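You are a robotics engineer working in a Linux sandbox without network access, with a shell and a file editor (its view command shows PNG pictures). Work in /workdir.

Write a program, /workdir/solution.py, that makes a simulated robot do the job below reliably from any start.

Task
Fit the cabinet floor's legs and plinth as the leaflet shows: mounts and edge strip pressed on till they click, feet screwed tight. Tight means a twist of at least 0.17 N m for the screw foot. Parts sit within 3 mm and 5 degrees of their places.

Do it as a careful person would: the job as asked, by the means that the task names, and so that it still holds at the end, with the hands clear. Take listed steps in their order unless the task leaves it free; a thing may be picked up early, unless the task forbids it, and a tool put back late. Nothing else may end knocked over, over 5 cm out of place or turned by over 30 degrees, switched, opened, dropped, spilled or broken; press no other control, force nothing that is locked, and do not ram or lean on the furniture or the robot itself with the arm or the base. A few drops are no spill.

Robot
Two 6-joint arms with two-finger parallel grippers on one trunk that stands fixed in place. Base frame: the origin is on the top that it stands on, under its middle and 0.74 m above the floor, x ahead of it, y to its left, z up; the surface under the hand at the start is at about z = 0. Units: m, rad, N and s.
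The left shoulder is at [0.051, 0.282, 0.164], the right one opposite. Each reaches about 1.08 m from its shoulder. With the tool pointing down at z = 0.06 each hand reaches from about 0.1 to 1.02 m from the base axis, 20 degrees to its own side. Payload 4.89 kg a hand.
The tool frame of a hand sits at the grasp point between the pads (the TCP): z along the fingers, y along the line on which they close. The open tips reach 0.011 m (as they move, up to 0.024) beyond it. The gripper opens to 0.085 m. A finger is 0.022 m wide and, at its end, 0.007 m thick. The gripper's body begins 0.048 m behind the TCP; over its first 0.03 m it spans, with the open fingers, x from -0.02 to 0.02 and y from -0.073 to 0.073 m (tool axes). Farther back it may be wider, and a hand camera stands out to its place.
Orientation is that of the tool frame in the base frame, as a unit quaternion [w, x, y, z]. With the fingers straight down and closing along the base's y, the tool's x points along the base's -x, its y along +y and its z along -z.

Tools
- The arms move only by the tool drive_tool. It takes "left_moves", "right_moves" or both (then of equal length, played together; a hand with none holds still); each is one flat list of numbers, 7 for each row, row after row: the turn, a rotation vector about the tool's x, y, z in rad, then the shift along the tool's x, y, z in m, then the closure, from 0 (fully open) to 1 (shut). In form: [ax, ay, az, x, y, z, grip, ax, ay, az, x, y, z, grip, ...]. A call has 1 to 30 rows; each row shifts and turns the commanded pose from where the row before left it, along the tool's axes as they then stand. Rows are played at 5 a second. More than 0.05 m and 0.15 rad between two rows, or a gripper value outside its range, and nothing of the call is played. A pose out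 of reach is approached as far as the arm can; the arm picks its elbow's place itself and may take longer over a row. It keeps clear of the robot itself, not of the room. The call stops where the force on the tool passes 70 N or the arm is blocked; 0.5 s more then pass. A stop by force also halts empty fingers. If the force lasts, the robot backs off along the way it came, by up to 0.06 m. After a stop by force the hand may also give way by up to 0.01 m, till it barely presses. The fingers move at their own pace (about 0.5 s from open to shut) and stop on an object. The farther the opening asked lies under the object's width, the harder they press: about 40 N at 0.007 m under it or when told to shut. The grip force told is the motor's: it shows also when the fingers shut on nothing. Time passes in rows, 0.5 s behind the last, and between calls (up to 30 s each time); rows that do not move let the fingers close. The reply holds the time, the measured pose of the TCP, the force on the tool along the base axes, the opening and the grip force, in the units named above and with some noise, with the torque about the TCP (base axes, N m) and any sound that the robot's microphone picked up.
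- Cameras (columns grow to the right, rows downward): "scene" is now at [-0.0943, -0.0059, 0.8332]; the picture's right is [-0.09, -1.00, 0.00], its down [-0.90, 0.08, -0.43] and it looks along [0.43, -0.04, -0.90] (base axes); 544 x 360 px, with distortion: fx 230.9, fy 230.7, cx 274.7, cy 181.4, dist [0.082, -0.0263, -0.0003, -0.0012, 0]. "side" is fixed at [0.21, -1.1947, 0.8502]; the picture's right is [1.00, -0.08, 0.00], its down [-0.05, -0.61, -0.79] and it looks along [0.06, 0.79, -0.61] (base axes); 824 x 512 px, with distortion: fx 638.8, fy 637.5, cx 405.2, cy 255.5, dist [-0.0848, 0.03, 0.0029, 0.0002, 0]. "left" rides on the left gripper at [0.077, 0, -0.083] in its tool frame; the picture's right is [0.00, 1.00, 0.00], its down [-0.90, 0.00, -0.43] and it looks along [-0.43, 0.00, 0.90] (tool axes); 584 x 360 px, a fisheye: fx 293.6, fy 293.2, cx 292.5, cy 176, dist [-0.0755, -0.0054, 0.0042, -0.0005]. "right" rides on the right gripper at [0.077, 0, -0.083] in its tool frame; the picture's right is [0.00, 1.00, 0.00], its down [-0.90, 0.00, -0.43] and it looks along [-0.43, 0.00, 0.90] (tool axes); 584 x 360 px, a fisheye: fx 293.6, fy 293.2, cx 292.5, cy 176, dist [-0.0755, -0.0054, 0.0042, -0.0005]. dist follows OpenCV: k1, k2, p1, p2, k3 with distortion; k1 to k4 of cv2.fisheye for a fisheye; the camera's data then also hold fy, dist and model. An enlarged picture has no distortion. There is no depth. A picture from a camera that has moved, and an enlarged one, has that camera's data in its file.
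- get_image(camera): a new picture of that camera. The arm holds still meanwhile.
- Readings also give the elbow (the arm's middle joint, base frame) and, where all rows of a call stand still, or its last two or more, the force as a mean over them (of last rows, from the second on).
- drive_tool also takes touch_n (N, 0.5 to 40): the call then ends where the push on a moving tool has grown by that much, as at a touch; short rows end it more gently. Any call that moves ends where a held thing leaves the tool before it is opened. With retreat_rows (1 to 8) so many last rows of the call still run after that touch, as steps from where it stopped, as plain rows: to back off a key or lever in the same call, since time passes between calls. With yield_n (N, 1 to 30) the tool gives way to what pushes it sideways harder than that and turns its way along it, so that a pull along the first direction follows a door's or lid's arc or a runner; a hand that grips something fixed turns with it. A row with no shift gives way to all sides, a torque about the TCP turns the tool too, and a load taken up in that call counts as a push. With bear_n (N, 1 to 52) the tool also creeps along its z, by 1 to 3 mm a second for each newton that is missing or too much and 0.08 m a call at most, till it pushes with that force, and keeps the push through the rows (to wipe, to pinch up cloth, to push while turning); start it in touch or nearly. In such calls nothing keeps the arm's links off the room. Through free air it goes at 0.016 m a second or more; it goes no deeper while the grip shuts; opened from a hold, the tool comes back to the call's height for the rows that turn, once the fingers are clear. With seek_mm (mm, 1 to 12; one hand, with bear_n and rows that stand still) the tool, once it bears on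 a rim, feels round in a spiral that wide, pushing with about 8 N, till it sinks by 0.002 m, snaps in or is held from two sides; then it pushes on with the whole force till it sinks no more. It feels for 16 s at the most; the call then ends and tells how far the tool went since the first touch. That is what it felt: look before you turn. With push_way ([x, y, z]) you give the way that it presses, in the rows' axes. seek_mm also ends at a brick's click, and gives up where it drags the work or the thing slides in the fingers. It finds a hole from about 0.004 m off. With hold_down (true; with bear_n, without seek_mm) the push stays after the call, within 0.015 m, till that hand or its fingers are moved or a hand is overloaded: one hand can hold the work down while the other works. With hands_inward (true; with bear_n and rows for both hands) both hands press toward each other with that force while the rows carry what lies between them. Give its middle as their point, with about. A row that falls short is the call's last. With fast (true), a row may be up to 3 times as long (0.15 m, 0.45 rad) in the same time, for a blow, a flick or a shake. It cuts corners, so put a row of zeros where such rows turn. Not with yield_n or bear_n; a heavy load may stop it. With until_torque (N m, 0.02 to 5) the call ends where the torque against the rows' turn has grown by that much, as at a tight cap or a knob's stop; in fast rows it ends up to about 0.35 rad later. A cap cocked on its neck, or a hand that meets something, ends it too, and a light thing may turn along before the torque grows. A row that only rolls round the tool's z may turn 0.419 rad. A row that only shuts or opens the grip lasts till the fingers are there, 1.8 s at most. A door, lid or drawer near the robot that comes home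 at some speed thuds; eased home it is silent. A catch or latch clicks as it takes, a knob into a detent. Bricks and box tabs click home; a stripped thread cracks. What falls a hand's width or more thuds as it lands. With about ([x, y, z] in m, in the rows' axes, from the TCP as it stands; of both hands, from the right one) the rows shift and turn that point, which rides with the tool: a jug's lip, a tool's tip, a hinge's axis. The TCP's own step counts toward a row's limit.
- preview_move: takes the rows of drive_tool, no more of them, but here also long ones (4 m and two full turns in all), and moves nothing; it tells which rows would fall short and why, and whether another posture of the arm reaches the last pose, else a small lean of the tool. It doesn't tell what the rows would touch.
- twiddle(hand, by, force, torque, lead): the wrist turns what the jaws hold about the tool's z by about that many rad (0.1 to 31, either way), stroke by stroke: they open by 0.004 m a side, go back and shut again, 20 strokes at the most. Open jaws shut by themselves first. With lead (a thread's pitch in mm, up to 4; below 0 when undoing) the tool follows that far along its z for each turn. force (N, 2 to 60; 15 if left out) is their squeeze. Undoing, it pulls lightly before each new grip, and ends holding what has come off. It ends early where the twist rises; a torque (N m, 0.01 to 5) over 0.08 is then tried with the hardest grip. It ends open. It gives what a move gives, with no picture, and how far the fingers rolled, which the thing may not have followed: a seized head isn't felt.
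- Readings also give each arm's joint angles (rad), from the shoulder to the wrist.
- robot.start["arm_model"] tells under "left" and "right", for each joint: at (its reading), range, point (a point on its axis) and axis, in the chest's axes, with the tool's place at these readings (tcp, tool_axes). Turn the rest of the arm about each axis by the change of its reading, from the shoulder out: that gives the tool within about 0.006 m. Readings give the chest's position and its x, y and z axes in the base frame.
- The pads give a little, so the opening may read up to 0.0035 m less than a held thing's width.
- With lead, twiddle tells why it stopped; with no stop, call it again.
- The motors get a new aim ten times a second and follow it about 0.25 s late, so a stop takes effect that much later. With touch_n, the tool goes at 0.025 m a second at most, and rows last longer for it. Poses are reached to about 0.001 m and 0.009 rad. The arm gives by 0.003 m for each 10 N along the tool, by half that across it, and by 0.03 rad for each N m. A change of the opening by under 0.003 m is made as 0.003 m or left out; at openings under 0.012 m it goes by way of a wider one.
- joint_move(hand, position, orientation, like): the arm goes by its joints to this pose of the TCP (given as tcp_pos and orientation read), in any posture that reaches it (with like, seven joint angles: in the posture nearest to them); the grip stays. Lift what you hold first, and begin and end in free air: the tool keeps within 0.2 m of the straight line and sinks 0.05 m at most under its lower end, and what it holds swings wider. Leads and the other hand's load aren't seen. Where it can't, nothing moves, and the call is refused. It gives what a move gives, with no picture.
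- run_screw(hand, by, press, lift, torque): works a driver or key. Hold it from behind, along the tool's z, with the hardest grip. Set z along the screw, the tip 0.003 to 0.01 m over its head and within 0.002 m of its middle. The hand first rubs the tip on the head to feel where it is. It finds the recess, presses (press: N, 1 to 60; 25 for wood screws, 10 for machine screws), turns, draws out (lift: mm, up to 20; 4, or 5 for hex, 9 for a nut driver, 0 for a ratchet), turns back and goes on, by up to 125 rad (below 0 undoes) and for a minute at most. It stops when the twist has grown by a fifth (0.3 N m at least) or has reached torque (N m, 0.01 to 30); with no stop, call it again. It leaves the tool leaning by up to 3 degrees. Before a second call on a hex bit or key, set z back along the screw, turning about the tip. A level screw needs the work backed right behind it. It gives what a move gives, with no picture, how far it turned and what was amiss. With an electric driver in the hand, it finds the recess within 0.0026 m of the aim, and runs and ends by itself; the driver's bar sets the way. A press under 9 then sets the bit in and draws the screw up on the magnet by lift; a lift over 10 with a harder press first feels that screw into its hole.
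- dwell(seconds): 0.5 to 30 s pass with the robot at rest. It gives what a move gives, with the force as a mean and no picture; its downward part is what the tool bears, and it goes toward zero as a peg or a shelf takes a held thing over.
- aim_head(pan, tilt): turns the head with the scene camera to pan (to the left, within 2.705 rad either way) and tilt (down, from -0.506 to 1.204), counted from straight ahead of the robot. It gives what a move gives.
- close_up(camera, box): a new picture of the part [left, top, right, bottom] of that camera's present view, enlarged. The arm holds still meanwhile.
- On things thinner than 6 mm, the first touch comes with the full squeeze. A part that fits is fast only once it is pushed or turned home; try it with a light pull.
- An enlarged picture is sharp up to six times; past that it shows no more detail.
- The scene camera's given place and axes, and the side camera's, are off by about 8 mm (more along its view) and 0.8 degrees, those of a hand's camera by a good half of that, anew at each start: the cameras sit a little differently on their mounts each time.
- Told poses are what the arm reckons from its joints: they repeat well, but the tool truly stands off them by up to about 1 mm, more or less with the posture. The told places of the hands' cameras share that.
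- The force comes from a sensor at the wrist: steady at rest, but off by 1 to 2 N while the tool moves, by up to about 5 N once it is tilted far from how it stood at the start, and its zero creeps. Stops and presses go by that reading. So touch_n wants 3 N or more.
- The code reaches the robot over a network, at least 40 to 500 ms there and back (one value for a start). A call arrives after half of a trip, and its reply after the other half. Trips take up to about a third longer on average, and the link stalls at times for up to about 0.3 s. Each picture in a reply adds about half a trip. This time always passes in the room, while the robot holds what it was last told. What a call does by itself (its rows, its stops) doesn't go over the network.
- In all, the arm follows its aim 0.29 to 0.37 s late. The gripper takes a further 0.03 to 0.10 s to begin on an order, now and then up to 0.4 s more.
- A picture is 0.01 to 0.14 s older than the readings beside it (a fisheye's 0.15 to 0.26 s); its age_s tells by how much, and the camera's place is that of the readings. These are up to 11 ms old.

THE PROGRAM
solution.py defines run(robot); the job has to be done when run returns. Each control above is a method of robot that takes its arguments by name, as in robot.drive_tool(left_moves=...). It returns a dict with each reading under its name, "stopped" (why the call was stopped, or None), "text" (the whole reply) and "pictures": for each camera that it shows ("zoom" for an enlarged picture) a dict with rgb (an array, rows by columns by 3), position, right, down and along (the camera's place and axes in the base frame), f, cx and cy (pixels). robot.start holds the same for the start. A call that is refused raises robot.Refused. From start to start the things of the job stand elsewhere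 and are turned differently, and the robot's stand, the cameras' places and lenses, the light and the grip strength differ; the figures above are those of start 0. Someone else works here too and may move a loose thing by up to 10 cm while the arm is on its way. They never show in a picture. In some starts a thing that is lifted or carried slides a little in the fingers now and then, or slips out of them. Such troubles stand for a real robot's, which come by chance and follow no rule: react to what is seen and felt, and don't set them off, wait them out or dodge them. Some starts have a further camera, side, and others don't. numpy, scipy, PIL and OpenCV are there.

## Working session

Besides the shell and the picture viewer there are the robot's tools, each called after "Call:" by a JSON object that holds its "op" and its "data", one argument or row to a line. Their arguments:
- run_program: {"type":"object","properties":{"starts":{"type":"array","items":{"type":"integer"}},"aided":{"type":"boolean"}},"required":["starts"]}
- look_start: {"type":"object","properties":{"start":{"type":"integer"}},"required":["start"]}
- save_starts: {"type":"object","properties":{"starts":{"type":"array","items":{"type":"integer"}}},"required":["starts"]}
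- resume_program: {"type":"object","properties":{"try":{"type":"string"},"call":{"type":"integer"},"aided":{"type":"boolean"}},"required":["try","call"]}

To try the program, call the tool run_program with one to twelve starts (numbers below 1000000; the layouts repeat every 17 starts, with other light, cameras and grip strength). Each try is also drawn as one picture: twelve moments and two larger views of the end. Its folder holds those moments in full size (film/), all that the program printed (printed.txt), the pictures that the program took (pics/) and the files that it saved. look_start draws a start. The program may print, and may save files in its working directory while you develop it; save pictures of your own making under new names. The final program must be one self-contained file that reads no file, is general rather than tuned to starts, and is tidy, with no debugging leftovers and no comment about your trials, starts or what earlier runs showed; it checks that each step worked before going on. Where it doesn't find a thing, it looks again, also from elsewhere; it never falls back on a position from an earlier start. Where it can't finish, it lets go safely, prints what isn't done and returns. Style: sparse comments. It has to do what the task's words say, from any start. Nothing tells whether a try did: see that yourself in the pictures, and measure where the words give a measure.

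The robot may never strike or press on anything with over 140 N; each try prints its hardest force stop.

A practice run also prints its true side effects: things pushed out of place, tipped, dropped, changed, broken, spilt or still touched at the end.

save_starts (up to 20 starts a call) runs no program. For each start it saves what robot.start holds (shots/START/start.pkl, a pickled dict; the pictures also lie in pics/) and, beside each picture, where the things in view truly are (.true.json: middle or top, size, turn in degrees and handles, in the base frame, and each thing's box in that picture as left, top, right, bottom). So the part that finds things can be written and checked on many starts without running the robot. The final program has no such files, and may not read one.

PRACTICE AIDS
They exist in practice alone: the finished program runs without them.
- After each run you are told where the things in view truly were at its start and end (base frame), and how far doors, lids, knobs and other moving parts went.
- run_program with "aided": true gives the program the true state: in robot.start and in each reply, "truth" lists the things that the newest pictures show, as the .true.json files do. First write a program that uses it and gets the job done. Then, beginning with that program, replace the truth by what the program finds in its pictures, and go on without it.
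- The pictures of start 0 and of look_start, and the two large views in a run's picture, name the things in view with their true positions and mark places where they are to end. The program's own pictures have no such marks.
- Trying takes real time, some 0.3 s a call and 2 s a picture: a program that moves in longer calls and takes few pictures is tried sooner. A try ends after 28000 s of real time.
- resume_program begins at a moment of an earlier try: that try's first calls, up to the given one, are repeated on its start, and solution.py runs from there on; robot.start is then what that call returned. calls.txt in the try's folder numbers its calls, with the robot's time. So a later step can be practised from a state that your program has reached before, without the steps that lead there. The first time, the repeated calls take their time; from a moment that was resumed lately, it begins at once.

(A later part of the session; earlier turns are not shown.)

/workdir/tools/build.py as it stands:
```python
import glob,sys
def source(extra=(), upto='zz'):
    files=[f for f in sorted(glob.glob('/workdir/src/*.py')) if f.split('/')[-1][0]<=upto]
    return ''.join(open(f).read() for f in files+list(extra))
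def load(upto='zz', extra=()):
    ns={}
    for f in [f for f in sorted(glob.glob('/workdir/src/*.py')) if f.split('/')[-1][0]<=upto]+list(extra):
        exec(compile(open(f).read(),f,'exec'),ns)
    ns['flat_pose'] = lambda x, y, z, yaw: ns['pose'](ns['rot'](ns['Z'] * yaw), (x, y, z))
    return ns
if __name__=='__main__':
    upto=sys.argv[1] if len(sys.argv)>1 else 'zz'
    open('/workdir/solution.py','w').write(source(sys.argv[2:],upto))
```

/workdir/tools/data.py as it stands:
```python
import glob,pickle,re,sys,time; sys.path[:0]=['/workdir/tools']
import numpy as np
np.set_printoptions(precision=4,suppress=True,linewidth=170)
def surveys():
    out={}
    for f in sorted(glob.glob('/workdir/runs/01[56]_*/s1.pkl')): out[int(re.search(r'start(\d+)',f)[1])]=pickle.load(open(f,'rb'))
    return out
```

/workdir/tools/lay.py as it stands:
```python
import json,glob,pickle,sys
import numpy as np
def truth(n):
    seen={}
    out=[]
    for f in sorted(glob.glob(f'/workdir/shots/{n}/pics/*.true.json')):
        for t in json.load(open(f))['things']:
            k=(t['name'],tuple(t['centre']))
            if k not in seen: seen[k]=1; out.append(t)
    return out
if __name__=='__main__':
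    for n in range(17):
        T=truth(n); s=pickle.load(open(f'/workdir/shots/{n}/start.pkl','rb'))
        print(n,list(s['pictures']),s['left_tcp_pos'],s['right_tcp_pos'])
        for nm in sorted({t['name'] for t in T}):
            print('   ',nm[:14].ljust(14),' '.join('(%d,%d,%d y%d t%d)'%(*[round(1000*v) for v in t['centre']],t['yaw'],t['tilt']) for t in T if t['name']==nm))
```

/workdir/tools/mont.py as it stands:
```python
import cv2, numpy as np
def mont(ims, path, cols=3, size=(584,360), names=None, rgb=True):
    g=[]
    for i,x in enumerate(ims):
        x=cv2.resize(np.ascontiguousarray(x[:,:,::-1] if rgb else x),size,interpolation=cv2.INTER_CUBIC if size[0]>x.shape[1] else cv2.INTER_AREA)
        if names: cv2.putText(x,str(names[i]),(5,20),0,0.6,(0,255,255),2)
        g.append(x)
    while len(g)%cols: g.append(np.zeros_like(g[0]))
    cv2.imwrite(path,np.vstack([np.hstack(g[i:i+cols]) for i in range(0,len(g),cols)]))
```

Call:
{"op": "run_program", "data": {
  "starts": [148,149,150,151,152,153,154,155,156,157,158,159]
}}

```text
start 148: the program ran to its end; ended at 1086 s after 496 calls; force stops 0; side effects: none; picture: runs/061_start148/film.png
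truly, at the start (base frame, m): cabinet floor panel middle [0.33, 0.15, 0.012], turned -90.0 degrees; plinth clip middle [0.511, 0.425, 0.015], turned -34.0 degrees; plinth clip middle [0.047, -0.116, 0.015], turned 84.0 degrees; plinth board middle [0.34, 0.36, 0.047], turned 0.0 degrees; leg mount middle [0.255, 0.44, 0.044], turned -90.0 degrees; screw foot middle [0.146, 0.522, 0.028], turned -165.0 degrees; leg mount middle [0.469, -0.246, 0.02], turned -100.0 degrees; screw foot middle [0.34, -0.299, 0.028], turned 30.0 degrees; leg mount middle [0.147, 0.176, 0.02], turned -23.0 degrees; screw foot middle [0.406, 0.524, 0.028], turned -165.0 degrees; leg mount middle [0.437, -0.183, 0.02], turned -37.0 degrees; screw foot middle [0.345, -0.225, 0.036], turned -90.0 degrees; plinth edge strip middle [0.327, -0.058, 0.008], turned 0.0 degrees; leaflet middle [0.622, 0.08, 0.133], turned -92.0 degrees
truly, at the end (base frame, m): cabinet floor panel middle [0.328, 0.15, 0.012], turned -90.0 degrees; plinth clip middle [0.26, 0.046, 0.041], turned -91.0 degrees; plinth clip middle [0.262, 0.255, 0.041], turned -91.0 degrees; plinth board middle [0.236, 0.151, 0.069], turned -90.0 degrees; leg mount middle [0.379, 0.045, 0.041], turned 89.0 degrees; screw foot middle [0.277, 0.255, 0.083], turned 103.0 degrees; leg mount middle [0.381, 0.254, 0.041], turned -91.0 degrees; screw foot middle [0.275, 0.046, 0.083], turned 89.0 degrees; leg mount middle [0.275, 0.046, 0.041], turned -91.0 degrees; screw foot middle [0.381, 0.254, 0.083], turned 159.0 degrees; leg mount middle [0.277, 0.255, 0.041], turned -91.0 degrees; screw foot middle [0.379, 0.045, 0.083], turned -31.0 degrees; plinth edge strip middle [0.236, 0.151, 0.103], turned 90.0 degrees
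Setback: a clip was not gripped well
All parts are fitted.

start 149: the program ran to its end; ended at 1178 s after 536 calls; force stops 0; side effects: none; picture: runs/061_start149/film.png
truly, at the start (base frame, m): cabinet floor panel middle [0.261, -0.012, 0.012], turned -180.0 degrees; plinth clip middle [0.546, 0.201, 0.015], turned 95.0 degrees; plinth clip middle [0.476, -0.392, 0.015], turned 45.0 degrees; plinth board middle [0.34, 0.16, 0.047], turned 0.0 degrees; leg mount middle [0.527, 0.293, 0.02], turned 38.0 degrees; screw foot middle [0.187, 0.343, 0.028], turned -138.0 degrees; leg mount middle [0.275, -0.521, 0.02], turned -63.0 degrees; screw foot middle [0.178, -0.48, 0.02], turned -39.0 degrees; leg mount middle [0.423, 0.336, 0.02], turned -12.0 degrees; screw foot middle [0.335, 0.405, 0.02], turned 28.0 degrees; leg mount middle [0.183, -0.302, 0.02], turned 138.0 degrees; screw foot middle [0.105, -0.203, 0.028], turned 88.0 degrees; plinth edge strip middle [0.34, -0.26, 0.008], turned 0.0 degrees; leaflet middle [0.634, -0.12, 0.133], turned -88.0 degrees; taped screw carton middle [0.71, -0.6, 0.03], turned -98.0 degrees
truly, at the end (base frame, m): cabinet floor panel middle [0.261, -0.013, 0.012], turned 180.0 degrees; plinth clip middle [0.366, 0.054, 0.041], turned 179.0 degrees; plinth clip middle [0.156, 0.054, 0.041], turned 179.0 degrees; plinth board middle [0.261, 0.078, 0.069], turned 0.0 degrees; leg mount middle [0.366, 0.038, 0.041], turned 179.0 degrees; screw foot middle [0.366, -0.066, 0.083], turned -142.0 degrees; leg mount middle [0.156, -0.065, 0.041], turned -1.0 degrees; screw foot middle [0.156, -0.065, 0.083], turned 12.0 degrees; leg mount middle [0.156, 0.039, 0.041], turned -1.0 degrees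; screw foot middle [0.156, 0.039, 0.083], turned 91.0 degrees; leg mount middle [0.366, -0.066, 0.041], turned 179.0 degrees; screw foot middle [0.366, 0.038, 0.083], turned 124.0 degrees; plinth edge strip middle [0.261, 0.079, 0.103], turned 0.0 degrees
All parts are fitted.

start 150: the program ran to its end; ended at 1053 s after 535 calls; force stops 0; side effects: none; picture: runs/061_start150/film.png
truly, at the start (base frame, m): cabinet floor panel middle [0.247, -0.074, 0.012], turned -28.0 degrees; plinth clip middle [0.511, 0.215, 0.015], turned -133.0 degrees; plinth clip middle [0.245, -0.576, 0.015], turned -118.0 degrees; plinth board middle [0.34, 0.11, 0.047], turned 0.0 degrees; leg mount middle [0.186, 0.153, 0.02], turned 26.0 degrees; screw foot middle [0.117, 0.302, 0.028], turned -81.0 degrees; leg mount middle [0.527, -0.374, 0.02], turned 97.0 degrees; screw foot middle [0.477, -0.462, 0.028], turned 83.0 degrees; leg mount middle [0.345, 0.19, 0.044], turned -90.0 degrees; screw foot middle [0.293, 0.366, 0.028], turned 169.0 degrees; leg mount middle [0.27, -0.284, 0.028], turned -19.0 degrees; screw foot middle [0.419, -0.403, 0.02], turned 83.0 degrees; plinth edge strip middle [0.256, -0.316, 0.008], turned 7.0 degrees; leaflet middle [0.642, -0.11, 0.133], turned -85.0 degrees; taped screw carton middle [0.71, -0.65, 0.03], turned -98.0 degrees
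truly, at the end (base frame, m): cabinet floor panel middle [0.247, -0.074, 0.012], turned -28.0 degrees; plinth clip middle [0.123, -0.086, 0.041], turned -28.0 degrees; plinth clip middle [0.31, -0.183, 0.041], turned -28.0 degrees; plinth board middle [0.206, -0.156, 0.069], turned -28.0 degrees; leg mount middle [0.131, -0.072, 0.041], turned -28.0 degrees; screw foot middle [0.131, -0.072, 0.083], turned -38.0 degrees; leg mount middle [0.317, -0.169, 0.041], turned -29.0 degrees; screw foot middle [0.365, -0.077, 0.083], turned 150.0 degrees; leg mount middle [0.365, -0.077, 0.041], turned -28.0 degrees; screw foot middle [0.179, 0.02, 0.083], turned 104.0 degrees; leg mount middle [0.179, 0.02, 0.041], turned 152.0 degrees; screw foot middle [0.317, -0.169, 0.083], turned -75.0 degrees; plinth edge strip middle [0.205, -0.156, 0.103], turned -28.0 degrees
All parts are fitted.

start 151: the program ran to its end; ended at 1086 s after 527 calls; force stops 0; side effects: none; picture: runs/061_start151/film.png
truly, at the start (base frame, m): cabinet floor panel middle [0.332, 0.142, 0.012], turned 0.0 degrees; plinth clip middle [0.304, 0.627, 0.015], turned 137.0 degrees; plinth clip middle [0.485, -0.154, 0.015], turned 96.0 degrees; plinth board middle [0.34, 0.36, 0.047], turned 0.0 degrees; leg mount middle [0.255, 0.44, 0.044], turned -90.0 degrees; screw foot middle [0.187, 0.542, 0.028], turned 108.0 degrees; leg mount middle [0.3, -0.067, 0.02], turned 60.0 degrees; screw foot middle [0.345, -0.324, 0.028], turned -7.0 degrees; leg mount middle [0.146, 0.313, 0.02], turned -143.0 degrees; screw foot middle [0.468, 0.492, 0.028], turned 6.0 degrees; leg mount middle [0.194, -0.211, 0.02], turned 11.0 degrees; screw foot middle [0.401, -0.053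, 0.028], turned -8.0 degrees; plinth edge strip middle [0.157, -0.148, 0.008], turned 81.0 degrees; taped screw carton middle [0.71, -0.4, 0.03], turned -98.0 degrees
truly, at the end (base frame, m): cabinet floor panel middle [0.332, 0.142, 0.012], turned 0.0 degrees; plinth clip middle [0.228, 0.074, 0.041], turned 0.0 degrees; plinth clip middle [0.437, 0.075, 0.041], turned 0.0 degrees; plinth board middle [0.332, 0.05, 0.069], turned -180.0 degrees; leg mount middle [0.438, 0.09, 0.041], turned 179.0 degrees; screw foot middle [0.227, 0.193, 0.083], turned 158.0 degrees; leg mount middle [0.437, 0.194, 0.041], turned 179.0 degrees; screw foot middle [0.228, 0.089, 0.083], turned 17.0 degrees; leg mount middle [0.228, 0.089, 0.041], turned 179.0 degrees; screw foot middle [0.437, 0.194, 0.083], turned -32.0 degrees; leg mount middle [0.227, 0.193, 0.041], turned 180.0 degrees; screw foot middle [0.438, 0.09, 0.083], turned 14.0 degrees; plinth edge strip middle [0.332, 0.05, 0.103], turned 0.0 degrees
All parts are fitted.

start 152: the program ran to its end; ended at 2395 s after 1179 calls; force stops 0; side effects: none; picture: runs/061_start152/film.png
truly, at the start (base frame, m): cabinet floor panel middle [0.287, 0.015, 0.012], turned -2.0 degrees; plinth clip middle [0.493, 0.343, 0.015], turned -178.0 degrees; plinth clip middle [0.632, -0.239, 0.015], turned 61.0 degrees; plinth board middle [0.34, 0.26, 0.047], turned 0.0 degrees; leg mount middle [0.186, 0.388, 0.02], turned 122.0 degrees; screw foot middle [0.202, 0.504, 0.028], turned 99.0 degrees; leg mount middle [0.507, -0.243, 0.02], turned -50.0 degrees; screw foot middle [0.255, -0.384, 0.028], turned 47.0 degrees; leg mount middle [0.261, 0.177, 0.023], turned -82.0 degrees; screw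 foot middle [0.345, 0.425, 0.036], turned -90.0 degrees; leg mount middle [0.15, -0.184, 0.028], turned -155.0 degrees; screw foot middle [0.146, -0.266, 0.028], turned 165.0 degrees; plinth edge strip middle [0.276, -0.155, 0.008], turned -2.0 degrees; taped screw carton middle [0.71, -0.5, 0.03], turned -98.0 degrees; leaflet middle [0.617, 0.066, 0.133], turned -91.0 degrees
truly, at the end (base frame, m): cabinet floor panel middle [0.299, 0.032, 0.012], turned 10.0 degrees; plinth clip middle [0.2, -0.051, 0.035], turned 165.0 degrees; plinth clip middle [0.412, -0.016, 0.041], turned 10.0 degrees; plinth board middle [0.337, 0.26, 0.047], turned 0.0 degrees; leg mount middle [0.186, 0.065, 0.041], turned -171.0 degrees; screw foot middle [0.186, 0.065, 0.083], turned 122.0 degrees; leg mount middle [0.393, 0.101, 0.041], turned 9.0 degrees; screw foot middle [0.204, -0.037, 0.083], turned 84.0 degrees; leg mount middle [0.204, -0.037, 0.041], turned -171.0 degrees; screw foot middle [0.393, 0.101, 0.083], turned -137.0 degrees; leg mount middle [0.411, -0.001, 0.041], turned -171.0 degrees; screw foot middle [0.411, -0.001, 0.083], turned -143.0 degrees; plinth edge strip middle [0.48, 0.54, 0.008], turned 150.0 degrees
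Setback: the left arm was held up (stopped in row 7 (left hand): the held thing left the tool; the commanded pose is now the measured one)
Setback: the left arm was held up (stopped in row 6 (left hand): the held thing left the tool; the commanded pose is now the measured one)
Setback: a foot is not where it was
Setback: a board did not go in
Setback: a board did not go in
Setback: a board did not go in
Setback: a board did not go in
Setback: a board did not go in
Setback: a board did not go in
Setback: a board did not go in
Setback: a board did not go in
Setback: a board did not go in
Setback: a board did not go in
Not done: a board is not fitted; a strip is not fitted

start 153: the program ran to its end; ended at 1029 s after 518 calls; force stops 0; side effects: none; picture: runs/061_start153/film.png
truly, at the start (base frame, m): cabinet floor panel middle [0.275, -0.049, 0.012], turned -8.0 degrees; plinth clip middle [0.429, 0.306, 0.015], turned -164.0 degrees; plinth clip middle [0.437, -0.383, 0.015], turned -164.0 degrees; plinth board middle [0.34, 0.16, 0.047], turned 0.0 degrees; leg mount middle [0.503, 0.247, 0.02], turned -124.0 degrees; screw foot middle [0.469, 0.4, 0.028], turned 24.0 degrees; leg mount middle [0.172, -0.38, 0.02], turned -93.0 degrees; screw foot middle [0.369, -0.521, 0.028], turned 119.0 degrees; leg mount middle [0.226, 0.416, 0.02], turned -164.0 degrees; screw foot middle [0.329, 0.388, 0.028], turned 80.0 degrees; leg mount middle [0.399, -0.238, 0.032], turned 7.0 degrees; screw foot middle [0.223, -0.479, 0.028], turned 49.0 degrees; plinth edge strip middle [0.272, -0.261, 0.008], turned -170.0 degrees; leaflet middle [0.638, -0.111, 0.133], turned -95.0 degrees; taped screw carton middle [0.71, -0.6, 0.03], turned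 -98.0 degrees
truly, at the end (base frame, m): cabinet floor panel middle [0.272, -0.055, 0.012], turned -7.0 degrees; plinth clip middle [0.368, -0.135, 0.041], turned -8.0 degrees; plinth clip middle [0.159, -0.109, 0.041], turned -7.0 degrees; plinth board middle [0.261, -0.146, 0.069], turned -7.0 degrees; leg mount middle [0.383, -0.016, 0.041], turned 172.0 degrees; screw foot middle [0.174, 0.009, 0.083], turned -32.0 degrees; leg mount middle [0.161, -0.094, 0.041], turned -8.0 degrees; screw foot middle [0.383, -0.016, 0.083], turned -149.0 degrees; leg mount middle [0.174, 0.009, 0.041], turned -7.0 degrees; screw foot middle [0.37, -0.12, 0.083], turned 46.0 degrees; leg mount middle [0.37, -0.12, 0.041], turned 172.0 degrees; screw foot middle [0.161, -0.094, 0.083], turned 67.0 degrees; plinth edge strip middle [0.261, -0.146, 0.103], turned 173.0 degrees
All parts are fitted.

start 154: the program ran to its end; ended at 1459 s after 594 calls; force stops 0; side effects: none; picture: runs/061_start154/film.png
truly, at the start (base frame, m): cabinet floor panel middle [0.228, -0.171, 0.012], turned -13.0 degrees; plinth clip middle [0.479, 0.163, 0.015], turned 53.0 degrees; plinth clip middle [0.513, -0.504, 0.015], turned -83.0 degrees; plinth board middle [0.34, 0.06, 0.047], turned 0.0 degrees; leg mount middle [0.344, 0.301, 0.02], turned 1.0 degrees; screw foot middle [0.108, 0.225, 0.028], turned 17.0 degrees; leg mount middle [0.298, -0.362, 0.02], turned 89.0 degrees; screw foot middle [0.192, -0.579, 0.028], turned 51.0 degrees; leg mount middle [0.444, 0.28, 0.02], turned -171.0 degrees; screw foot middle [0.196, 0.158, 0.028], turned 142.0 degrees; leg mount middle [0.195, -0.359, 0.02], turned -73.0 degrees; screw foot middle [0.343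, -0.594, 0.028], turned 52.0 degrees; plinth edge strip middle [0.488, -0.268, 0.008], turned -92.0 degrees; leaflet middle [0.633, -0.103, 0.133], turned -89.0 degrees; taped screw carton middle [0.71, -0.7, 0.03], turned -98.0 degrees
truly, at the end (base frame, m): cabinet floor panel middle [0.228, -0.171, 0.012], turned -13.0 degrees; plinth clip middle [0.315, -0.26, 0.041], turned -14.0 degrees; plinth clip middle [0.111, -0.212, 0.041], turned -14.0 degrees; plinth board middle [0.206, -0.26, 0.069], turned 167.0 degrees; leg mount middle [0.318, -0.246, 0.041], turned -14.0 degrees; screw foot middle [0.318, -0.246, 0.083], turned 36.0 degrees; leg mount middle [0.138, -0.096, 0.041], turned -13.0 degrees; screw foot middle [0.114, -0.197, 0.083], turned -17.0 degrees; leg mount middle [0.343, -0.144, 0.041], turned -14.0 degrees; screw foot middle [0.343, -0.144, 0.083], turned 113.0 degrees; leg mount middle [0.114, -0.197, 0.041], turned 166.0 degrees; screw foot middle [0.138, -0.096, 0.083], turned 173.0 degrees; plinth edge strip middle [0.206, -0.26, 0.103], turned 167.0 degrees
Setback: the left arm was held up (stopped in row 7 (left hand): the held thing left the tool; the commanded pose is now the measured one)
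Setback: a foot was not gripped well
Setback: the left arm was held up (stopped in row 5 (left hand): the held thing left the tool; the commanded pose is now the measured one)
All parts are fitted.

start 155: the program ran to its end; ended at 1141 s after 528 calls; force stops 0; side effects: none; picture: runs/061_start155/film.png
truly, at the start (base frame, m): cabinet floor panel middle [0.199, 0.16, 0.012], turned -84.0 degrees; plinth clip middle [0.546, 0.557, 0.015], turned 31.0 degrees; plinth clip middle [0.51, -0.226, 0.015], turned 22.0 degrees; plinth board middle [0.34, 0.36, 0.047], turned 0.0 degrees; leg mount middle [0.387, 0.245, 0.023], turned -96.0 degrees; screw foot middle [0.403, 0.472, 0.028], turned 117.0 degrees; leg mount middle [0.145, -0.176, 0.02], turned -82.0 degrees; screw foot middle [0.229, -0.292, 0.028], turned -164.0 degrees; leg mount middle [0.174, 0.549, 0.02], turned 49.0 degrees; screw foot middle [0.472, 0.297, 0.028], turned 107.0 degrees; leg mount middle [0.438, 0.102, 0.023], turned -3.0 degrees; screw foot middle [0.34, -0.335, 0.028], turned -26.0 degrees; plinth edge strip middle [0.351, -0.07, 0.008], turned -2.0 degrees; leaflet middle [0.629, 0.091, 0.133], turned -93.0 degrees
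truly, at the end (base frame, m): cabinet floor panel middle [0.275, 0.167, 0.012], turned -83.0 degrees; plinth clip middle [0.22, 0.056, 0.041], turned -84.0 degrees; plinth clip middle [0.196, 0.264, 0.041], turned -84.0 degrees; plinth board middle [0.184, 0.158, 0.069], turned -83.0 degrees; leg mount middle [0.315, 0.278, 0.041], turned -84.0 degrees; screw foot middle [0.315, 0.278, 0.083], turned 86.0 degrees; leg mount middle [0.235, 0.057, 0.041], turned -85.0 degrees; screw foot middle [0.211, 0.266, 0.083], turned -131.0 degrees; leg mount middle [0.211, 0.266, 0.041], turned 95.0 degrees; screw foot middle [0.338, 0.069, 0.083], turned 154.0 degrees; leg mount middle [0.338, 0.069, 0.041], turned -85.0 degrees; screw foot middle [0.235, 0.057, 0.083], turned 53.0 degrees; plinth edge strip middle [0.183, 0.158, 0.103], turned -84.0 degrees
All parts are fitted.

start 156: the program ran to its end; ended at 1035 s after 492 calls; force stops 0; side effects: none; picture: runs/061_start156/film.png
truly, at the start (base frame, m): cabinet floor panel middle [0.33, -0.15, 0.012], turned -90.0 degrees; plinth clip middle [0.301, 0.325, 0.015], turned -139.0 degrees; plinth clip middle [0.465, -0.544, 0.015], turned 109.0 degrees; plinth board middle [0.34, 0.06, 0.047], turned 0.0 degrees; leg mount middle [0.51, 0.216, 0.02], turned 164.0 degrees; screw foot middle [0.158, 0.271, 0.028], turned 123.0 degrees; leg mount middle [0.204, -0.391, 0.02], turned 107.0 degrees; screw foot middle [0.192, -0.505, 0.028], turned 116.0 degrees; leg mount middle [0.172, 0.176, 0.02], turned 108.0 degrees; screw foot middle [0.421, 0.327, 0.028], turned 90.0 degrees; leg mount middle [0.504, -0.414, 0.02], turned 149.0 degrees; screw foot middle [0.31, -0.657, 0.028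], turned 92.0 degrees; plinth edge strip middle [0.34, -0.359, 0.008], turned 0.0 degrees; leaflet middle [0.63, -0.078, 0.133], turned -93.0 degrees; taped screw carton middle [0.71, -0.7, 0.03], turned -98.0 degrees
truly, at the end (base frame, m): cabinet floor panel middle [0.329, -0.151, 0.012], turned -90.0 degrees; plinth clip middle [0.263, -0.257, 0.041], turned -90.0 degrees; plinth clip middle [0.262, -0.047, 0.041], turned -90.0 degrees; plinth board middle [0.238, -0.152, 0.069], turned -90.0 degrees; leg mount middle [0.381, -0.046, 0.041], turned 89.0 degrees; screw foot middle [0.277, -0.046, 0.083], turned 105.0 degrees; leg mount middle [0.382, -0.256, 0.041], turned 89.0 degrees; screw foot middle [0.278, -0.257, 0.083], turned -133.0 degrees; leg mount middle [0.277, -0.046, 0.041], turned 89.0 degrees; screw foot middle [0.382, -0.256, 0.083], turned 43.0 degrees; leg mount middle [0.278, -0.257, 0.041], turned -91.0 degrees; screw foot middle [0.381, -0.046, 0.083], turned -155.0 degrees; plinth edge strip middle [0.237, -0.152, 0.103], turned 90.0 degrees
All parts are fitted.

start 157: the program ran to its end; ended at 1041 s after 516 calls; force stops 0; side effects: none; picture: runs/061_start157/film.png
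truly, at the start (base frame, m): cabinet floor panel middle [0.283, -0.095, 0.012], turned 176.0 degrees; plinth clip middle [0.353, 0.32, 0.015], turned 179.0 degrees; plinth clip middle [0.538, -0.479, 0.015], turned -8.0 degrees; plinth board middle [0.34, 0.06, 0.047], turned 0.0 degrees; leg mount middle [0.489, 0.206, 0.02], turned -104.0 degrees; screw foot middle [0.106, 0.146, 0.028], turned -12.0 degrees; leg mount middle [0.405, -0.342, 0.027], turned -82.0 degrees; screw foot middle [0.136, -0.27, 0.028], turned -79.0 degrees; leg mount middle [0.181, 0.134, 0.02], turned 89.0 degrees; screw foot middle [0.19, 0.318, 0.028], turned 68.0 degrees; leg mount middle [0.18, -0.546, 0.02], turned -176.0 degrees; screw foot middle [0.447, -0.624, 0.028], turned -65.0 degrees; plinth edge strip middle [0.32, -0.358, 0.008], turned -9.0 degrees; leaflet middle [0.625, -0.174, 0.133], turned -85.0 degrees; taped screw carton middle [0.71, -0.7, 0.03], turned -98.0 degrees
truly, at the end (base frame, m): cabinet floor panel middle [0.283, -0.097, 0.012], turned 176.0 degrees; plinth clip middle [0.393, -0.038, 0.041], turned 176.0 degrees; plinth clip middle [0.183, -0.022, 0.041], turned 175.0 degrees; plinth board middle [0.29, -0.006, 0.069], turned -4.0 degrees; leg mount middle [0.391, -0.053, 0.041], turned 175.0 degrees; screw foot middle [0.391, -0.053, 0.083], turned -32.0 degrees; leg mount middle [0.174, -0.141, 0.041], turned -5.0 degrees; screw foot middle [0.182, -0.038, 0.083], turned -57.0 degrees; leg mount middle [0.384, -0.156, 0.041], turned 175.0 degrees; screw foot middle [0.174, -0.141, 0.083], turned -24.0 degrees; leg mount middle [0.182, -0.038, 0.041], turned 175.0 degrees; screw foot middle [0.384, -0.156, 0.083], turned 5.0 degrees; plinth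 edge strip middle [0.29, -0.005, 0.103], turned -4.0 degrees
All parts are fitted.

start 158: the program ran to its end; ended at 1160 s after 516 calls; force stops 0; side effects: none; picture: runs/061_start158/film.png
truly, at the start (base frame, m): cabinet floor panel middle [0.33, 0.05, 0.012], turned -90.0 degrees; plinth clip middle [0.514, 0.324, 0.015], turned -71.0 degrees; plinth clip middle [0.119, -0.241, 0.015], turned -26.0 degrees; plinth board middle [0.34, 0.26, 0.047], turned 0.0 degrees; leg mount middle [0.173, 0.315, 0.02], turned -17.0 degrees; screw foot middle [0.179, 0.501, 0.028], turned -106.0 degrees; leg mount middle [0.47, -0.216, 0.02], turned 149.0 degrees; screw foot middle [0.255, -0.325, 0.036], turned -90.0 degrees; leg mount middle [0.43, 0.443, 0.02], turned 128.0 degrees; screw foot middle [0.137, 0.131, 0.028], turned 163.0 degrees; leg mount middle [0.071, -0.111, 0.02], turned -34.0 degrees; screw foot middle [0.432, -0.387, 0.028], turned 64.0 degrees; plinth edge strip middle [0.261, -0.147, 0.008], turned -5.0 degrees; leaflet middle [0.628, 0.011, 0.133], turned -92.0 degrees; taped screw carton middle [0.71, -0.5, 0.03], turned -98.0 degrees
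truly, at the end (base frame, m): cabinet floor panel middle [0.328, 0.05, 0.012], turned -90.0 degrees; plinth clip middle [0.262, 0.156, 0.041], turned -91.0 degrees; plinth clip middle [0.261, -0.054, 0.041], turned -91.0 degrees; plinth board middle [0.237, 0.051, 0.069], turned 90.0 degrees; leg mount middle [0.277, 0.155, 0.041], turned -91.0 degrees; screw foot middle [0.277, 0.155, 0.083], turned -165.0 degrees; leg mount middle [0.381, 0.155, 0.041], turned -91.0 degrees; screw foot middle [0.381, 0.155, 0.083], turned -20.0 degrees; leg mount middle [0.38, -0.055, 0.041], turned 89.0 degrees; screw foot middle [0.38, -0.055, 0.083], turned 175.0 degrees; leg mount middle [0.276, -0.055, 0.041], turned 89.0 degrees; screw foot middle [0.276, -0.055, 0.083], turned 75.0 degrees; plinth edge strip middle [0.237, 0.051, 0.103], turned -90.0 degrees
All parts are fitted.

start 159: the program ran to its end; ended at 1154 s after 584 calls; force stops 0; side effects: none; picture: runs/061_start159/film.png
truly, at the start (base frame, m): cabinet floor panel middle [0.304, -0.064, 0.012], turned 91.0 degrees; plinth clip middle [0.546, 0.259, 0.015], turned 160.0 degrees; plinth clip middle [0.448, -0.534, 0.015], turned 84.0 degrees; plinth board middle [0.29, 0.11, 0.047], turned 0.0 degrees; leg mount middle [0.112, 0.286, 0.02], turned -47.0 degrees; screw foot middle [0.105, 0.188, 0.02], turned -83.0 degrees; leg mount middle [0.368, -0.283, 0.025], turned 102.0 degrees; screw foot middle [0.08, -0.549, 0.02], turned -100.0 degrees; leg mount middle [0.11, 0.082, 0.02], turned -165.0 degrees; screw foot middle [0.35, 0.299, 0.028], turned 17.0 degrees; leg mount middle [0.248, -0.324, 0.034], turned -102.0 degrees; screw foot middle [0.393, -0.393,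 0.028], turned 103.0 degrees; plinth edge strip middle [0.29, -0.31, 0.008], turned 0.0 degrees; leaflet middle [0.601, -0.079, 0.133], turned -97.0 degrees
truly, at the end (base frame, m): cabinet floor panel middle [0.303, -0.064, 0.012], turned 91.0 degrees; plinth clip middle [0.368, 0.042, 0.041], turned 91.0 degrees; plinth clip middle [0.373, -0.168, 0.041], turned 91.0 degrees; plinth board middle [0.395, -0.062, 0.069], turned 91.0 degrees; leg mount middle [0.353, 0.042, 0.041], turned 91.0 degrees; screw foot middle [0.254, -0.17, 0.083], turned -24.0 degrees; leg mount middle [0.358, -0.168, 0.041], turned -90.0 degrees; screw foot middle [0.358, -0.168, 0.083], turned 129.0 degrees; leg mount middle [0.249, 0.04, 0.041], turned -89.0 degrees; screw foot middle [0.249, 0.04, 0.083], turned 19.0 degrees; leg mount middle [0.254, -0.17, 0.041], turned -90.0 degrees; screw foot middle [0.353, 0.042, 0.083], turned 168.0 degrees; plinth edge strip middle [0.395, -0.062, 0.103], turned -89.0 degrees
Setback: the left arm was held up (stopped in row 6 (left hand): the held thing left the tool; the commanded pose is now the measured one)
Setback: the right arm was held up (stopped in row 5 (right hand): the held thing left the tool; the commanded pose is now the measured one)
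Setback: the left arm was held up (stopped in row 5 (left hand): the held thing left the tool; the commanded pose is now the measured one)
All parts are fitted.
```

```bash
cd /workdir; ls runs/061_start152 runs/061_start152/pics | head -30; head -5 runs/061_start152/calls.txt | cut -c1-300; grep -n "left the tool" runs/061_start152/calls.txt | cut -c1-250; cat src/g_find.py
```

```text
runs/061_start152:
calls.txt
film
film.png
pics
printed.txt
solution.py

runs/061_start152/pics:
000_left.json
000_left.png
000_right.json
000_right.png
000_scene.json
000_scene.png
000_side.json
000_side.png
005_left.json
005_left.png
009_left.json
009_left.png
012_right.json
012_right.png
016_right.json
016_right.png
020_left.json
020_left.png
023_left.json
023_left.png
025_left.json
1 2.5 s drive_tool
2 4.1 s drive_tool
3 10.1 s drive_tool
4 10.4 s get_image
5 17.6 s drive_tool


# ---------------------------------------------------------------- finding things by their silhouettes

def level_grid(centre, cell, half):
    x, y = np.meshgrid(*(np.arange(-n, n + 1) * cell for n in half))
    return np.add(centre, np.dstack([x, y, 0 * x]))


def find_bench(views):
    """The rectangle of the plane z = 0 that holds the most bench and the least of anything else."""
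    grid = level_grid((0.35, 0, 0), 0.01, (65, 100)).reshape(-1, 3)
    seen = shown = 0
    for view in views:
        uv = view.project(grid)
        bench = view.shows("bench", uv)
        clear = view.shows("open", uv) * np.maximum(view.shows("unclipped", uv), bench)
        seen, shown = seen + clear, shown + clear * bench
    votes, options = (shown - 0.35 * seen) / np.maximum(seen, 1), []
    for angle in np.radians(np.arange(-44, 46, 2)):
        cells = np.int32((grid @ rot(Z * angle))[:, :2] / 0.01 + 150.5)
        table = np.bincount(cells @ (300, 1), votes, 300 * 300).reshape(300, 300)
        spans = [(0, 300), (120, 180)]
        for axis in 0, 1, 0, 1:
            total = np.r_[0, np.cumsum(np.moveaxis(table, axis, 0)[:, slice(*spans[1 - axis])].sum(1))]
            end = (total - np.minimum.accumulate(total)).argmax()
            spans[axis] = end - total[end::-1].argmin(), end
        options.append((table[slice(*spans[0]), slice(*spans[1])].sum(), angle, (np.array(spans) - 150.5) * 0.01))
    _, angle, (x, y) = max(options, key=lambda o: o[0])
    return box(x + (0.01, -0.01), y + (0.01, -0.01), 1).at(spin(angle))


def stands_out(kind, panel, view, uv):
    """Tells a grey thing from the white panel under it: the strip is warmer in tone, a foot is colder."""
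    top = view.project(apply(panel.T, level_grid((0, 0, 0), 0.01, (14, 9))))
    tones = view.shows("warmth", top)[view.shows("white", top) * view.shows("open", top) > 0.9]
    lead = view.shows("warmth", uv) - np.median(tones) if len(tones) else 0
    return above(lead, 0.045, 0.025) if kind is STRIP else above(-lead, 0.07, 0.03)


class Layers:
    """What the views show of one colour, laid on a level grid through the height of a kind of thing."""

    def __init__(self, kind, views, bench, known, centre, span):
        self.kind, self.cell = kind, min(0.001 + kind.radius / 50, 0.006) * (2 if np.max(span) > 0.3 else 1)
        self.centre = np.array([*centre[:2], apply(kind.rests[0], kind.middle)[2]])
        self.half = int((1.4 * kind.radius + 0.012) / self.cell)
        self.span = np.int32(np.broadcast_to(span, 2) / self.cell)
        grid = level_grid(self.centre, self.cell, self.span + self.half)
        panel = [t for t in known if t.kind is PANEL and kind in PARTS]
        known = [t for t in known if t.kind is not BLOCK and t not in panel]
        known += [Thing(RIM, t.T) for t in panel if kind.colour in ("brown", "grey")]
        self.layers = []
        for view in views:
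            camera, uv = view.T[:3, 3], view.project(grid)
            far, height = np.linalg.norm(grid - camera, axis=2), camera[2] - self.centre[2]
            weight = view.shows("open", uv) * above(height / far, 0.5, 0.1) * 0.4 / far
            if height > self.centre[2] + 0.05 and weight.max() > 0.1:
                weight *= bench.distance(camera + (grid - camera) * camera[2] / height) < 0
                for things, grow in (known, 0.002), ([t for t in known if t.kind in (LEAFLET, CARTON)], 0.015):
                    shadow = self.shadow(things, camera, far.shape)
                    weight *= cv2.dilate(shadow, None, iterations=math.ceil(grow / self.cell)) == 0
                shown = view.shows(kind.colour, uv)
                if panel and kind.colour == "grey":
                    shown *= np.where(self.shadow(panel, camera, far.shape), stands_out(kind, panel[0], view, uv), 1)
                self.layers.append((camera, np.float32(weight), np.float32(weight * shown)))
        self.layers = sorted(self.layers, key=lambda layer: -layer[1].sum())[:4 if np.max(span) < 0.3 else None]

    def shadow(self, things, camera, shape):
        mask = np.zeros(shape, np.uint8)
        for thing in things:
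            for pts in thing.kind.corners:
                p = apply(thing.T, pts) - camera
                p = camera + p * ((self.centre[2] - camera[2]) / np.minimum(p[:, 2:], -0.03))
                p = (p - self.centre)[:, :2] / self.cell + (shape[1] // 2, shape[0] // 2)
                cv2.fillConvexPoly(mask, cv2.convexHull(np.int32(p * 16)), 1, cv2.LINE_8, 4)
        return mask

    def merge(self):
        weight, shown = (sum(layer[k] for layer in self.layers) for k in (1, 2))
        seen = np.minimum(weight / 0.5, 1)
        self.layers = [(self.centre + 100 * Z, seen, seen * (shown / (weight + 1e-6)) ** 2)]

    def overlap(self, T):
        """For each shift of the pose over the grid, how well the silhouettes cover the colour, from 0 to 1."""
        thing, size = Thing(self.kind, moved(T, self.centre * (1, 1, 0))), 2 * self.half + 1
        both = either = least = 0
        for camera, weight, shown in self.layers:
            mask = np.float32(self.shadow([thing], camera, (size, size)))
            rim = cv2.dilate(mask, None, iterations=int((0.008 + self.kind.radius / 20) / self.cell))
            mask = (mask + cv2.erode(mask, None)) / 2
            both = both + cv2.matchTemplate(shown, mask, cv2.TM_CCORR)
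            spilt = cv2.matchTemplate(shown, rim - mask, cv2.TM_CCORR)
            either = either + cv2.matchTemplate(weight, mask, cv2.TM_CCORR) + spilt
            least += 0.6 * mask.sum() / len(self.layers)
        return both / np.maximum(either, least + 1)

    def best(self, poses):
        """The score and pose of the best match among the poses and all their shifts."""
        scores = np.array([self.overlap(T) for T in poses])
        return self.pick(poses, scores)[:2]

    def slide(self, T):
        """The pose, moved along the thing's length to where it covers the most of the colour."""
        reach, length = int(0.35 / self.cell), round(2 * self.kind.radius / self.cell)
        pts = apply(T, self.kind.middle + np.outer(np.arange(-reach, reach + 1) * self.cell, X))
        cells = (pts - self.centre)[:, :2] / self.cell + self.span + self.half
        votes = sum(sample(shown - 0.5 * weight, cells) for _, weight, shown in self.layers)
        cover = np.convolve(votes, np.ones(length), "same")
        return T @ shift(self.cell * (np.flatnonzero(cover > cover.max() - 0.5).mean() - reach - (1 - length % 2) / 2))

    def pick(self, poses, scores):
        k, row, col = np.unravel_index(scores.argmax(), scores.shape)
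        x, y = self.centre[:2] + ((col, row) - self.span) * self.cell
        return scores.max(), moved(poses[k], (x, y, 0)), row, col


def turned(kind, rest, arc):
    """The rest at headings so close that the thing's ends move by arc from one to the next."""
    period = kind.period if abs(rest[2, 2]) > 0.999 else 2 * math.pi
    n = max(1, round(period * kind.radius / arc))
    return [spin(period * k / n) @ rest for k in range(n)]


def spots(kind, views, bench, known, count):
    """Likely poses of a kind of thing anywhere on the bench, the best first."""
    layers = Layers(kind, views, bench, known, (0.36, 0), (0.46, 0.8))
    if not layers.layers:
        return []
    layers.merge()
    poses = turned(kind, kind.rests[0], 0.04 if kind.radius < 0.1 or kind is LEAFLET else 0.012)
    scores, out = np.array([layers.overlap(T) for T in poses]), []
    while len(out) < count + 6:
        score, T, row, col = layers.pick(poses, scores)
        if score < 0.12:
            break
        out.append(T)
        n = int(min(1.1 * kind.radius, 0.1) / layers.cell)
        scores[:, max(0, row - n):row + n, max(0, col - n):col + n] = 0
    return out


def facing_views(thing, views, most=5):
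    ways = [view.T[:3, 3] - thing.centre() for view in views]
    near = sorted(range(len(views)), key=lambda k: np.linalg.norm(ways[k]))
    return [views[k] for k in near if unit(ways[k])[2] > 0.4][:most + 3]


def hollowness(T, views):
    """By how much more than a closed face the middle of a strip's underside is darker than both its rims."""
    pts, contrasts = apply(T, level_grid((0, 0, 0), 0.0074, (19, 1))), []
    for view in views:
        uv, way = view.project(pts), view.T[:3, 3] - pts[1]
        shown = (view.shows("open", uv).min(0) > 0.99) & (way @ T[:3, 2] < -1.1 * (way * way).sum(1) - 0.02)
        shade = 4 * view.shows("light", uv)[:, shown]
        contrasts += list(np.minimum(shade[0], shade[2]) - shade[1])
    return np.median(contrasts) - 0.07 - 0.13 * abs(T[2, 2]) if len(contrasts) > 8 else 0


def open_side(T, views):
    """The strip's pose or the same turned over, whichever has its channel where the views show it."""
    return max(T, T @ pose(tipped(180), (0, 0, 0.015)), key=lambda T: hollowness(T, views))


def refine(thing, views, bench, known):
    """The thing as fitted to the views, with a score from 0 to 1; it keeps its tilt unless it clearly lies askew."""
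    kind, fits, axes = thing.kind, [], rot(Z * yaw_of(thing.T))
    level = kind is PANEL or kind is BOARD and thing.T[2, 2] > 0.99
    for tilt, lift in [(0.008, 0.0008), (0.15, 0.004)][:1 if level else 2]:
        seen = Thing(kind, thing.T)
        seen.views = views
        spread = [0.008 if kind is STRIP else tilt, tilt, 0.2, 0.005, 0.005, lift]
        counts = fit([seen], views, [s for t in known for s in t.solids()], spread, 0.006, axes)
        layers = Layers(kind, views, bench, known, seen.centre(), 0)
        if counts.any() and layers.layers:
            seen.score = 0.6 * layers.best([moved(seen.T, seen.centre() * (-1, -1, 0))])[0] + 0.4 * support(counts)
            seen.score += 25 * min(seen.bottom() + 0.003, 0) * (kind is not PANEL)
            seen.backing = support(counts[:1])
        if kind is STRIP:
            seen.T = open_side(seen.T, views)
            seen.score += 0.3 * min(hollowness(seen.T, views), 0.15)
        fits.append(seen)
        if seen.score > 0.85:
            break
    return max(fits, key=lambda t: t.score + 0.04 * (t is fits[0]))


def propped(kind, T):
    """Poses near a given one in which a mount or a long thing might lean or lie on other things."""
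    R = T[:3, :3]
    if kind is MOUNT:
        level = unit(np.cross(Z, R[:, 2]) + 1e-3 * X)
        turns = [rot(Z * yaw) @ rot(level * tip) @ R @ rot(Z * roll)
                 for yaw in (-0.25, 0, 0.25) for tip in (-0.25, 0, 0.25) for roll in np.arange(8) * math.pi / 8]
        return [kind.resting(R @ rot(Z * math.pi * (R[2, 1] < 0)), lift) for R in turns for lift in (0, 0.006)]
    level, rolls = unit(np.cross(Z, R[:, 0])), (-0.25, 0, 0.25) if kind is BOARD else (0,)
    turns = [rot(Z * yaw) @ rot(level * tip) @ R @ rot(X * roll) for yaw in (-0.04, 0, 0.04) for roll in rolls
             for tip in (-0.3, -0.16, -0.07, 0, 0.07, 0.16, 0.3)]
    return [kind.resting(R, lift) for R in turns for lift in (0, 0.021, 0.111)]


def prop_up(thing, views, bench, known):
    """The thing, or one that leans or lies on something if that explains the pictures better."""
    kind, things = thing.kind, [thing]
    layers = Layers(kind, views, bench, known, thing.centre(), 0.008 if kind is MOUNT else 0.12)
    if thing.score < 0.82 and layers.layers:
        for _, T in ranked(layers.best([T]) for T in propped(kind, thing.T))[:4]:
            things.append(refine(Thing(kind, T), facing_views(Thing(kind, T), views), bench, known))
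    return max(things, key=lambda t: t.score + 0.04 * (kind is BOARD and t is thing))


def identify(kind, views, bench, known, T, fallen=False):
    """The thing that best explains the pictures near a likely pose; a long one may have fallen over if so told."""
    look = lambda T, span: Layers(kind, views, bench, known, apply(T, kind.middle), span)

    def fitted(score, T):
        thing = Thing(kind, T, score)
        if score < 0.3 or kind in (LEAFLET, CARTON):
            return thing
        return refine(thing, facing_views(thing, views), bench, known)

    def aligned(rest, T, layers):
        for step in (0.15, 0.05, 0.02) if kind is LEAFLET else (0.04, 0.015):
            ends = (0, math.pi) if step > 0.1 else (0,)
            score, T = layers.best([spin(yaw_of(T) + k * step + end) @ rest for k in range(-3, 4) for end in ends])
            T = layers.slide(T) if kind is STRIP else T
            layers = look(T, 0.03)
        return score, T

    layers = look(T, 0.012 + kind.radius * (0.5 if kind is STRIP or fallen and kind is BOARD else 0.2))
    if not layers.layers:
        return Thing(kind, T)
    if kind.radius < 0.05:
        below = [t.T[2, 3] + t.kind.corners[0][:, 2].max() for t in known if t.kind in (PANEL, BLOCK)
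                 and t.solids()[0].distance(layers.centre * (1, 1, 0) + 0.01 * Z) < 0]
        rests = kind.rests + [moved(rest, Z * level) for level in below[:1] for rest in kind.rests[:5]]
        trials = ranked(layers.best(turned(kind, rest, 0.012)) for rest in rests)
        things = [fitted(*trial) for trial in trials[:3] if trial[0] > trials[0][0] - 0.12]
    else:
        things = [fitted(*aligned(kind.rests[0], T, layers))]
        if fallen and things[0].score < 0.88:
            things += [fitted(*trial) for trial in ranked(aligned(rest, T, layers) for rest in kind.rests[1:])[:2]]
    best = max(things, key=lambda t: t.score + 0.015 * (kind in LONG and t is things[0]))
    return prop_up(best, views, bench, known) if kind is MOUNT and best.score > 0.5 else best


def find(kind, views, bench, known, count, fallen=False):
    """Up to count things of a kind that are not among the known ones."""
    found = []
    for T in spots(kind, views, bench, known, count):
        sure = [t for t in found if t.score > 0.76]
        if len(sure) >= count:
            break
        thing = identify(kind, views, bench, known + sure, T, fallen)
        rivals = [t for t in found if np.linalg.norm(thing.centre() - t.centre()) < min(0.8 * kind.radius, 0.1)]
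        if thing.score > max([0.3] + [t.score for t in rivals]):
            found = [t for t in found if t not in rivals] + [thing]
    found = sorted(found, key=lambda t: -t.score)[:count + 1]
    return [prop_up(t, views, bench, known) for t in found[:1]] + found[1:] if fallen and kind in LONG else found


def find_blocks(views, bench, known):
    """The wooden blocks, which have the bench's colour and are told by the pattern of their holes."""
    cell, seen, dark = 0.003, 0.2, 0
    grid, patch = level_grid((0.36, 0, 0.024), cell, (150, 270)), level_grid((0, 0, 0), cell, (28, 28))
    for view in views:
        uv, way = view.project(grid), grid - view.T[:3, 3]
        weight = view.shows("open", uv) * above(-unit(way)[..., 2], 0.7, 0.1)
        dent = cv2.morphologyEx(4 * view.shows("light", uv), cv2.MORPH_BLACKHAT, np.ones((13, 13)))
        seen, dark = seen + weight, dark + weight * above(dent, 0.2, 0.15)
    poses, holes = turned(BLOCK, np.eye(4), 0.006), [cylinder(r, 1, x, y) for x, y, r in SOCKETS]
    scores, best, found = np.full(dark.shape, -1.0), np.zeros(dark.shape, int), []
    for k, T in enumerate(poses):
        inner = np.float32(above(-gaps(holes, patch @ T[:3, :3]), 0, cell / 2))
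        rim = cv2.dilate(inner, None, iterations=3) - inner
        match = cv2.filter2D(np.float32(dark / seen), -1, inner / inner.sum() - rim / rim.sum())
        best[match > scores], scores = k, np.maximum(scores, match)
    scores *= bench.distance(grid) < -0.05
    blockers, spread = [s for t in known for s in t.solids()], (0.002, 0.002, 0.06, 0.005, 0.005, 0.0002)
    for _ in range(BLOCK.count + 3):
        row, col = np.unravel_index(scores.argmax(), scores.shape)
        block = Thing(BLOCK, moved(poses[best[row, col]], grid[row, col] * (1, 1, 0)))
        block.score = support(fit([block], facing_views(block, views), blockers, spread, 0.005))
        scores *= np.linalg.norm(grid - grid[row, col], axis=2) > (0.14 if block.score > 0.5 else 0.03)
        found.append(block)
    return [t for t in sorted(found, key=lambda t: -t.score)[:BLOCK.count] if t.score > 0.5]
```

View /workdir/runs/061_start152/film.png

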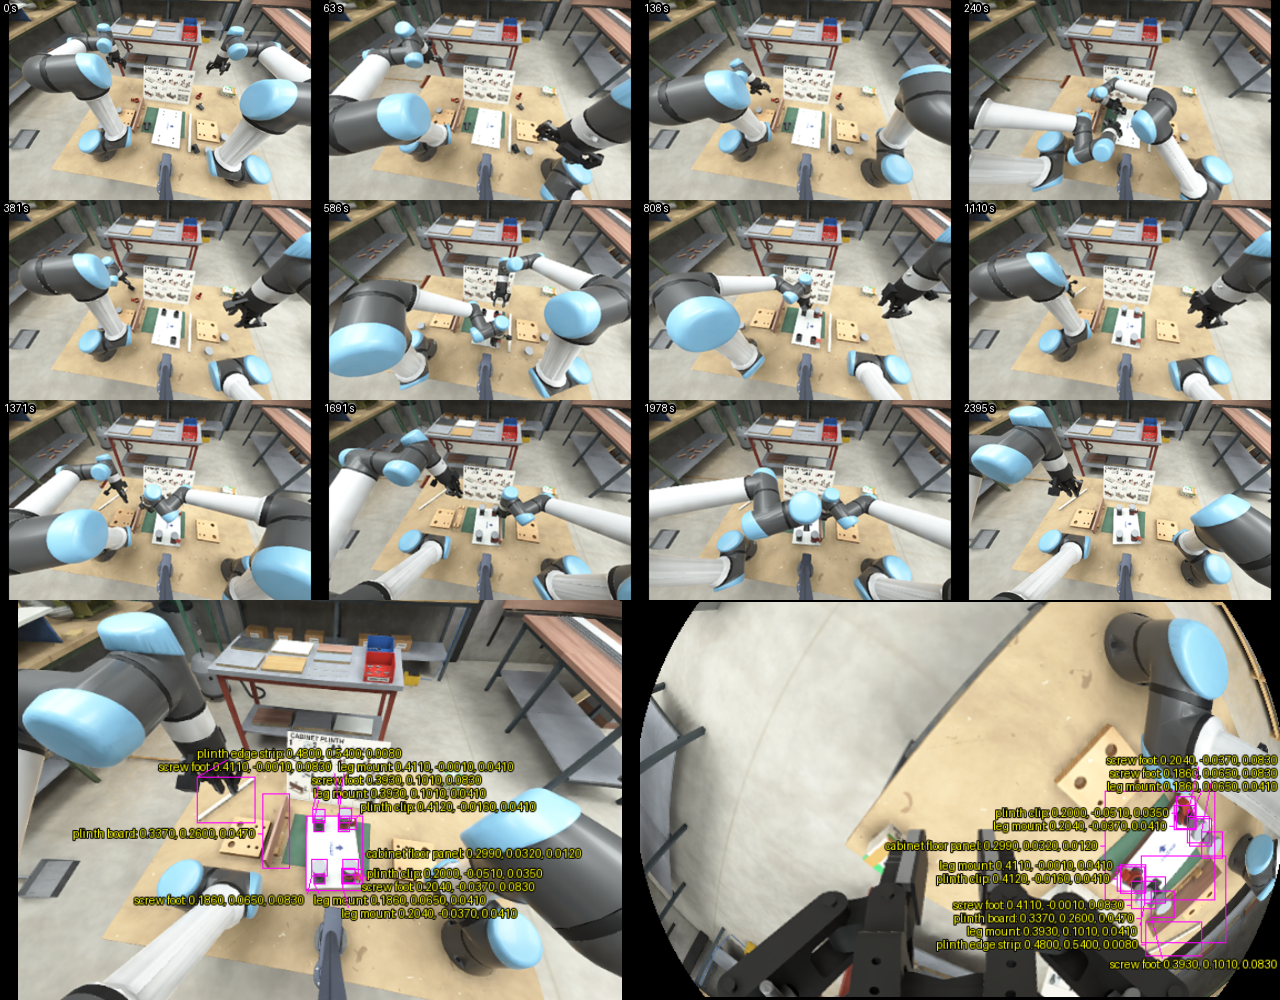

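```bash
cd /workdir && cat tools/runs.py; awk '$2>440 && $2<700 && $4=="get_image"' runs/061_start152/calls.txt | tr '\n' ';'; cat runs/061_start152/pics/005_left.json; grep -n "def mont" -A14 tools/dev.py
```

```text
import glob,re
def pic_of(run,call):
    calls=[int(l.split()[0]) for l in open(f'/workdir/runs/{run}/calls.txt') if 'get_image' in l or 'close_up' in l]
    pics=sorted((f for f in glob.glob(f'/workdir/runs/{run}/pics/*.png') if not f.split('/')[-1].startswith('000')),key=lambda f:int(re.findall(r'(\d+)_[a-z]+.png',f)[0]))
    return pics[max(k for k,c in enumerate(calls) if c<=call)+len(pics)-len(calls)]
import pickle
def replies(run):
    f=open(f'/workdir/runs/{run}/replies.pkl','rb'); out=[('start',{},pickle.load(f))]
    while True:
        try: out.append(pickle.load(f))
        except EOFError: break
    last=int(open(f'/workdir/runs/{run}/calls.txt').read().strip().split('\n')[-1].split()[0])
    return out[:1]+[('pad',{},{})]*max(0,last+1-len(out))*(out[1][2]['time']>20)+out[1:]
def tr(r,*names): return ' '.join('%s(%d,%d,%d y%d t%d)'%(t['name'].split()[1][:2],*[round(1000*v) for v in t['centre']],t['yaw'],t['tilt']) for t in r.get('truth') or [] if any(n in t['name'] for n in names))
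185 444.8 s get_image;187 448.4 s get_image;189 452.2 s get_image;191 456.5 s get_image;194 465.9 s get_image;200 479.6 s get_image;203 486.3 s get_image;204 486.8 s get_image;206 489.3 s get_image;207 489.8 s get_image;212 500.6 s get_image;215 509.6 s get_image;222 523.5 s get_image;224 527.1 s get_image;226 531.0 s get_image;228 535.3 s get_image;230 541.7 s get_image;236 555.5 s get_image;240 567.6 s get_image;241 568.1 s get_image;243 570.9 s get_image;244 571.4 s get_image;254 589.8 s get_image;257 599.5 s get_image;259 604.4 s get_image;262 609.4 s get_image;264 612.4 s get_image;267 621.8 s get_image;269 626.9 s get_image;272 640.3 s get_image;278 653.7 s get_image;281 662.3 s get_image;282 662.8 s get_image;284 665.2 s get_image;285 665.7 s get_image;290 673.7 s get_image;293 683.8 s get_image;{"position": [0.4292, 0.3314, 0.4812], "right": [0.0017, -1.0, 0.0042], "down": [-1.0, -0.0016, 0.0012], "along": [-0.0012, -0.0042, -1.0], "f": 293.6, "cx": 292.5, "cy": 176.0, "fy": 293.2, "dist": [-0.0755, -0.0054, 0.0042, -0.0005], "model": "fisheye", "age_s": 0.204}
```

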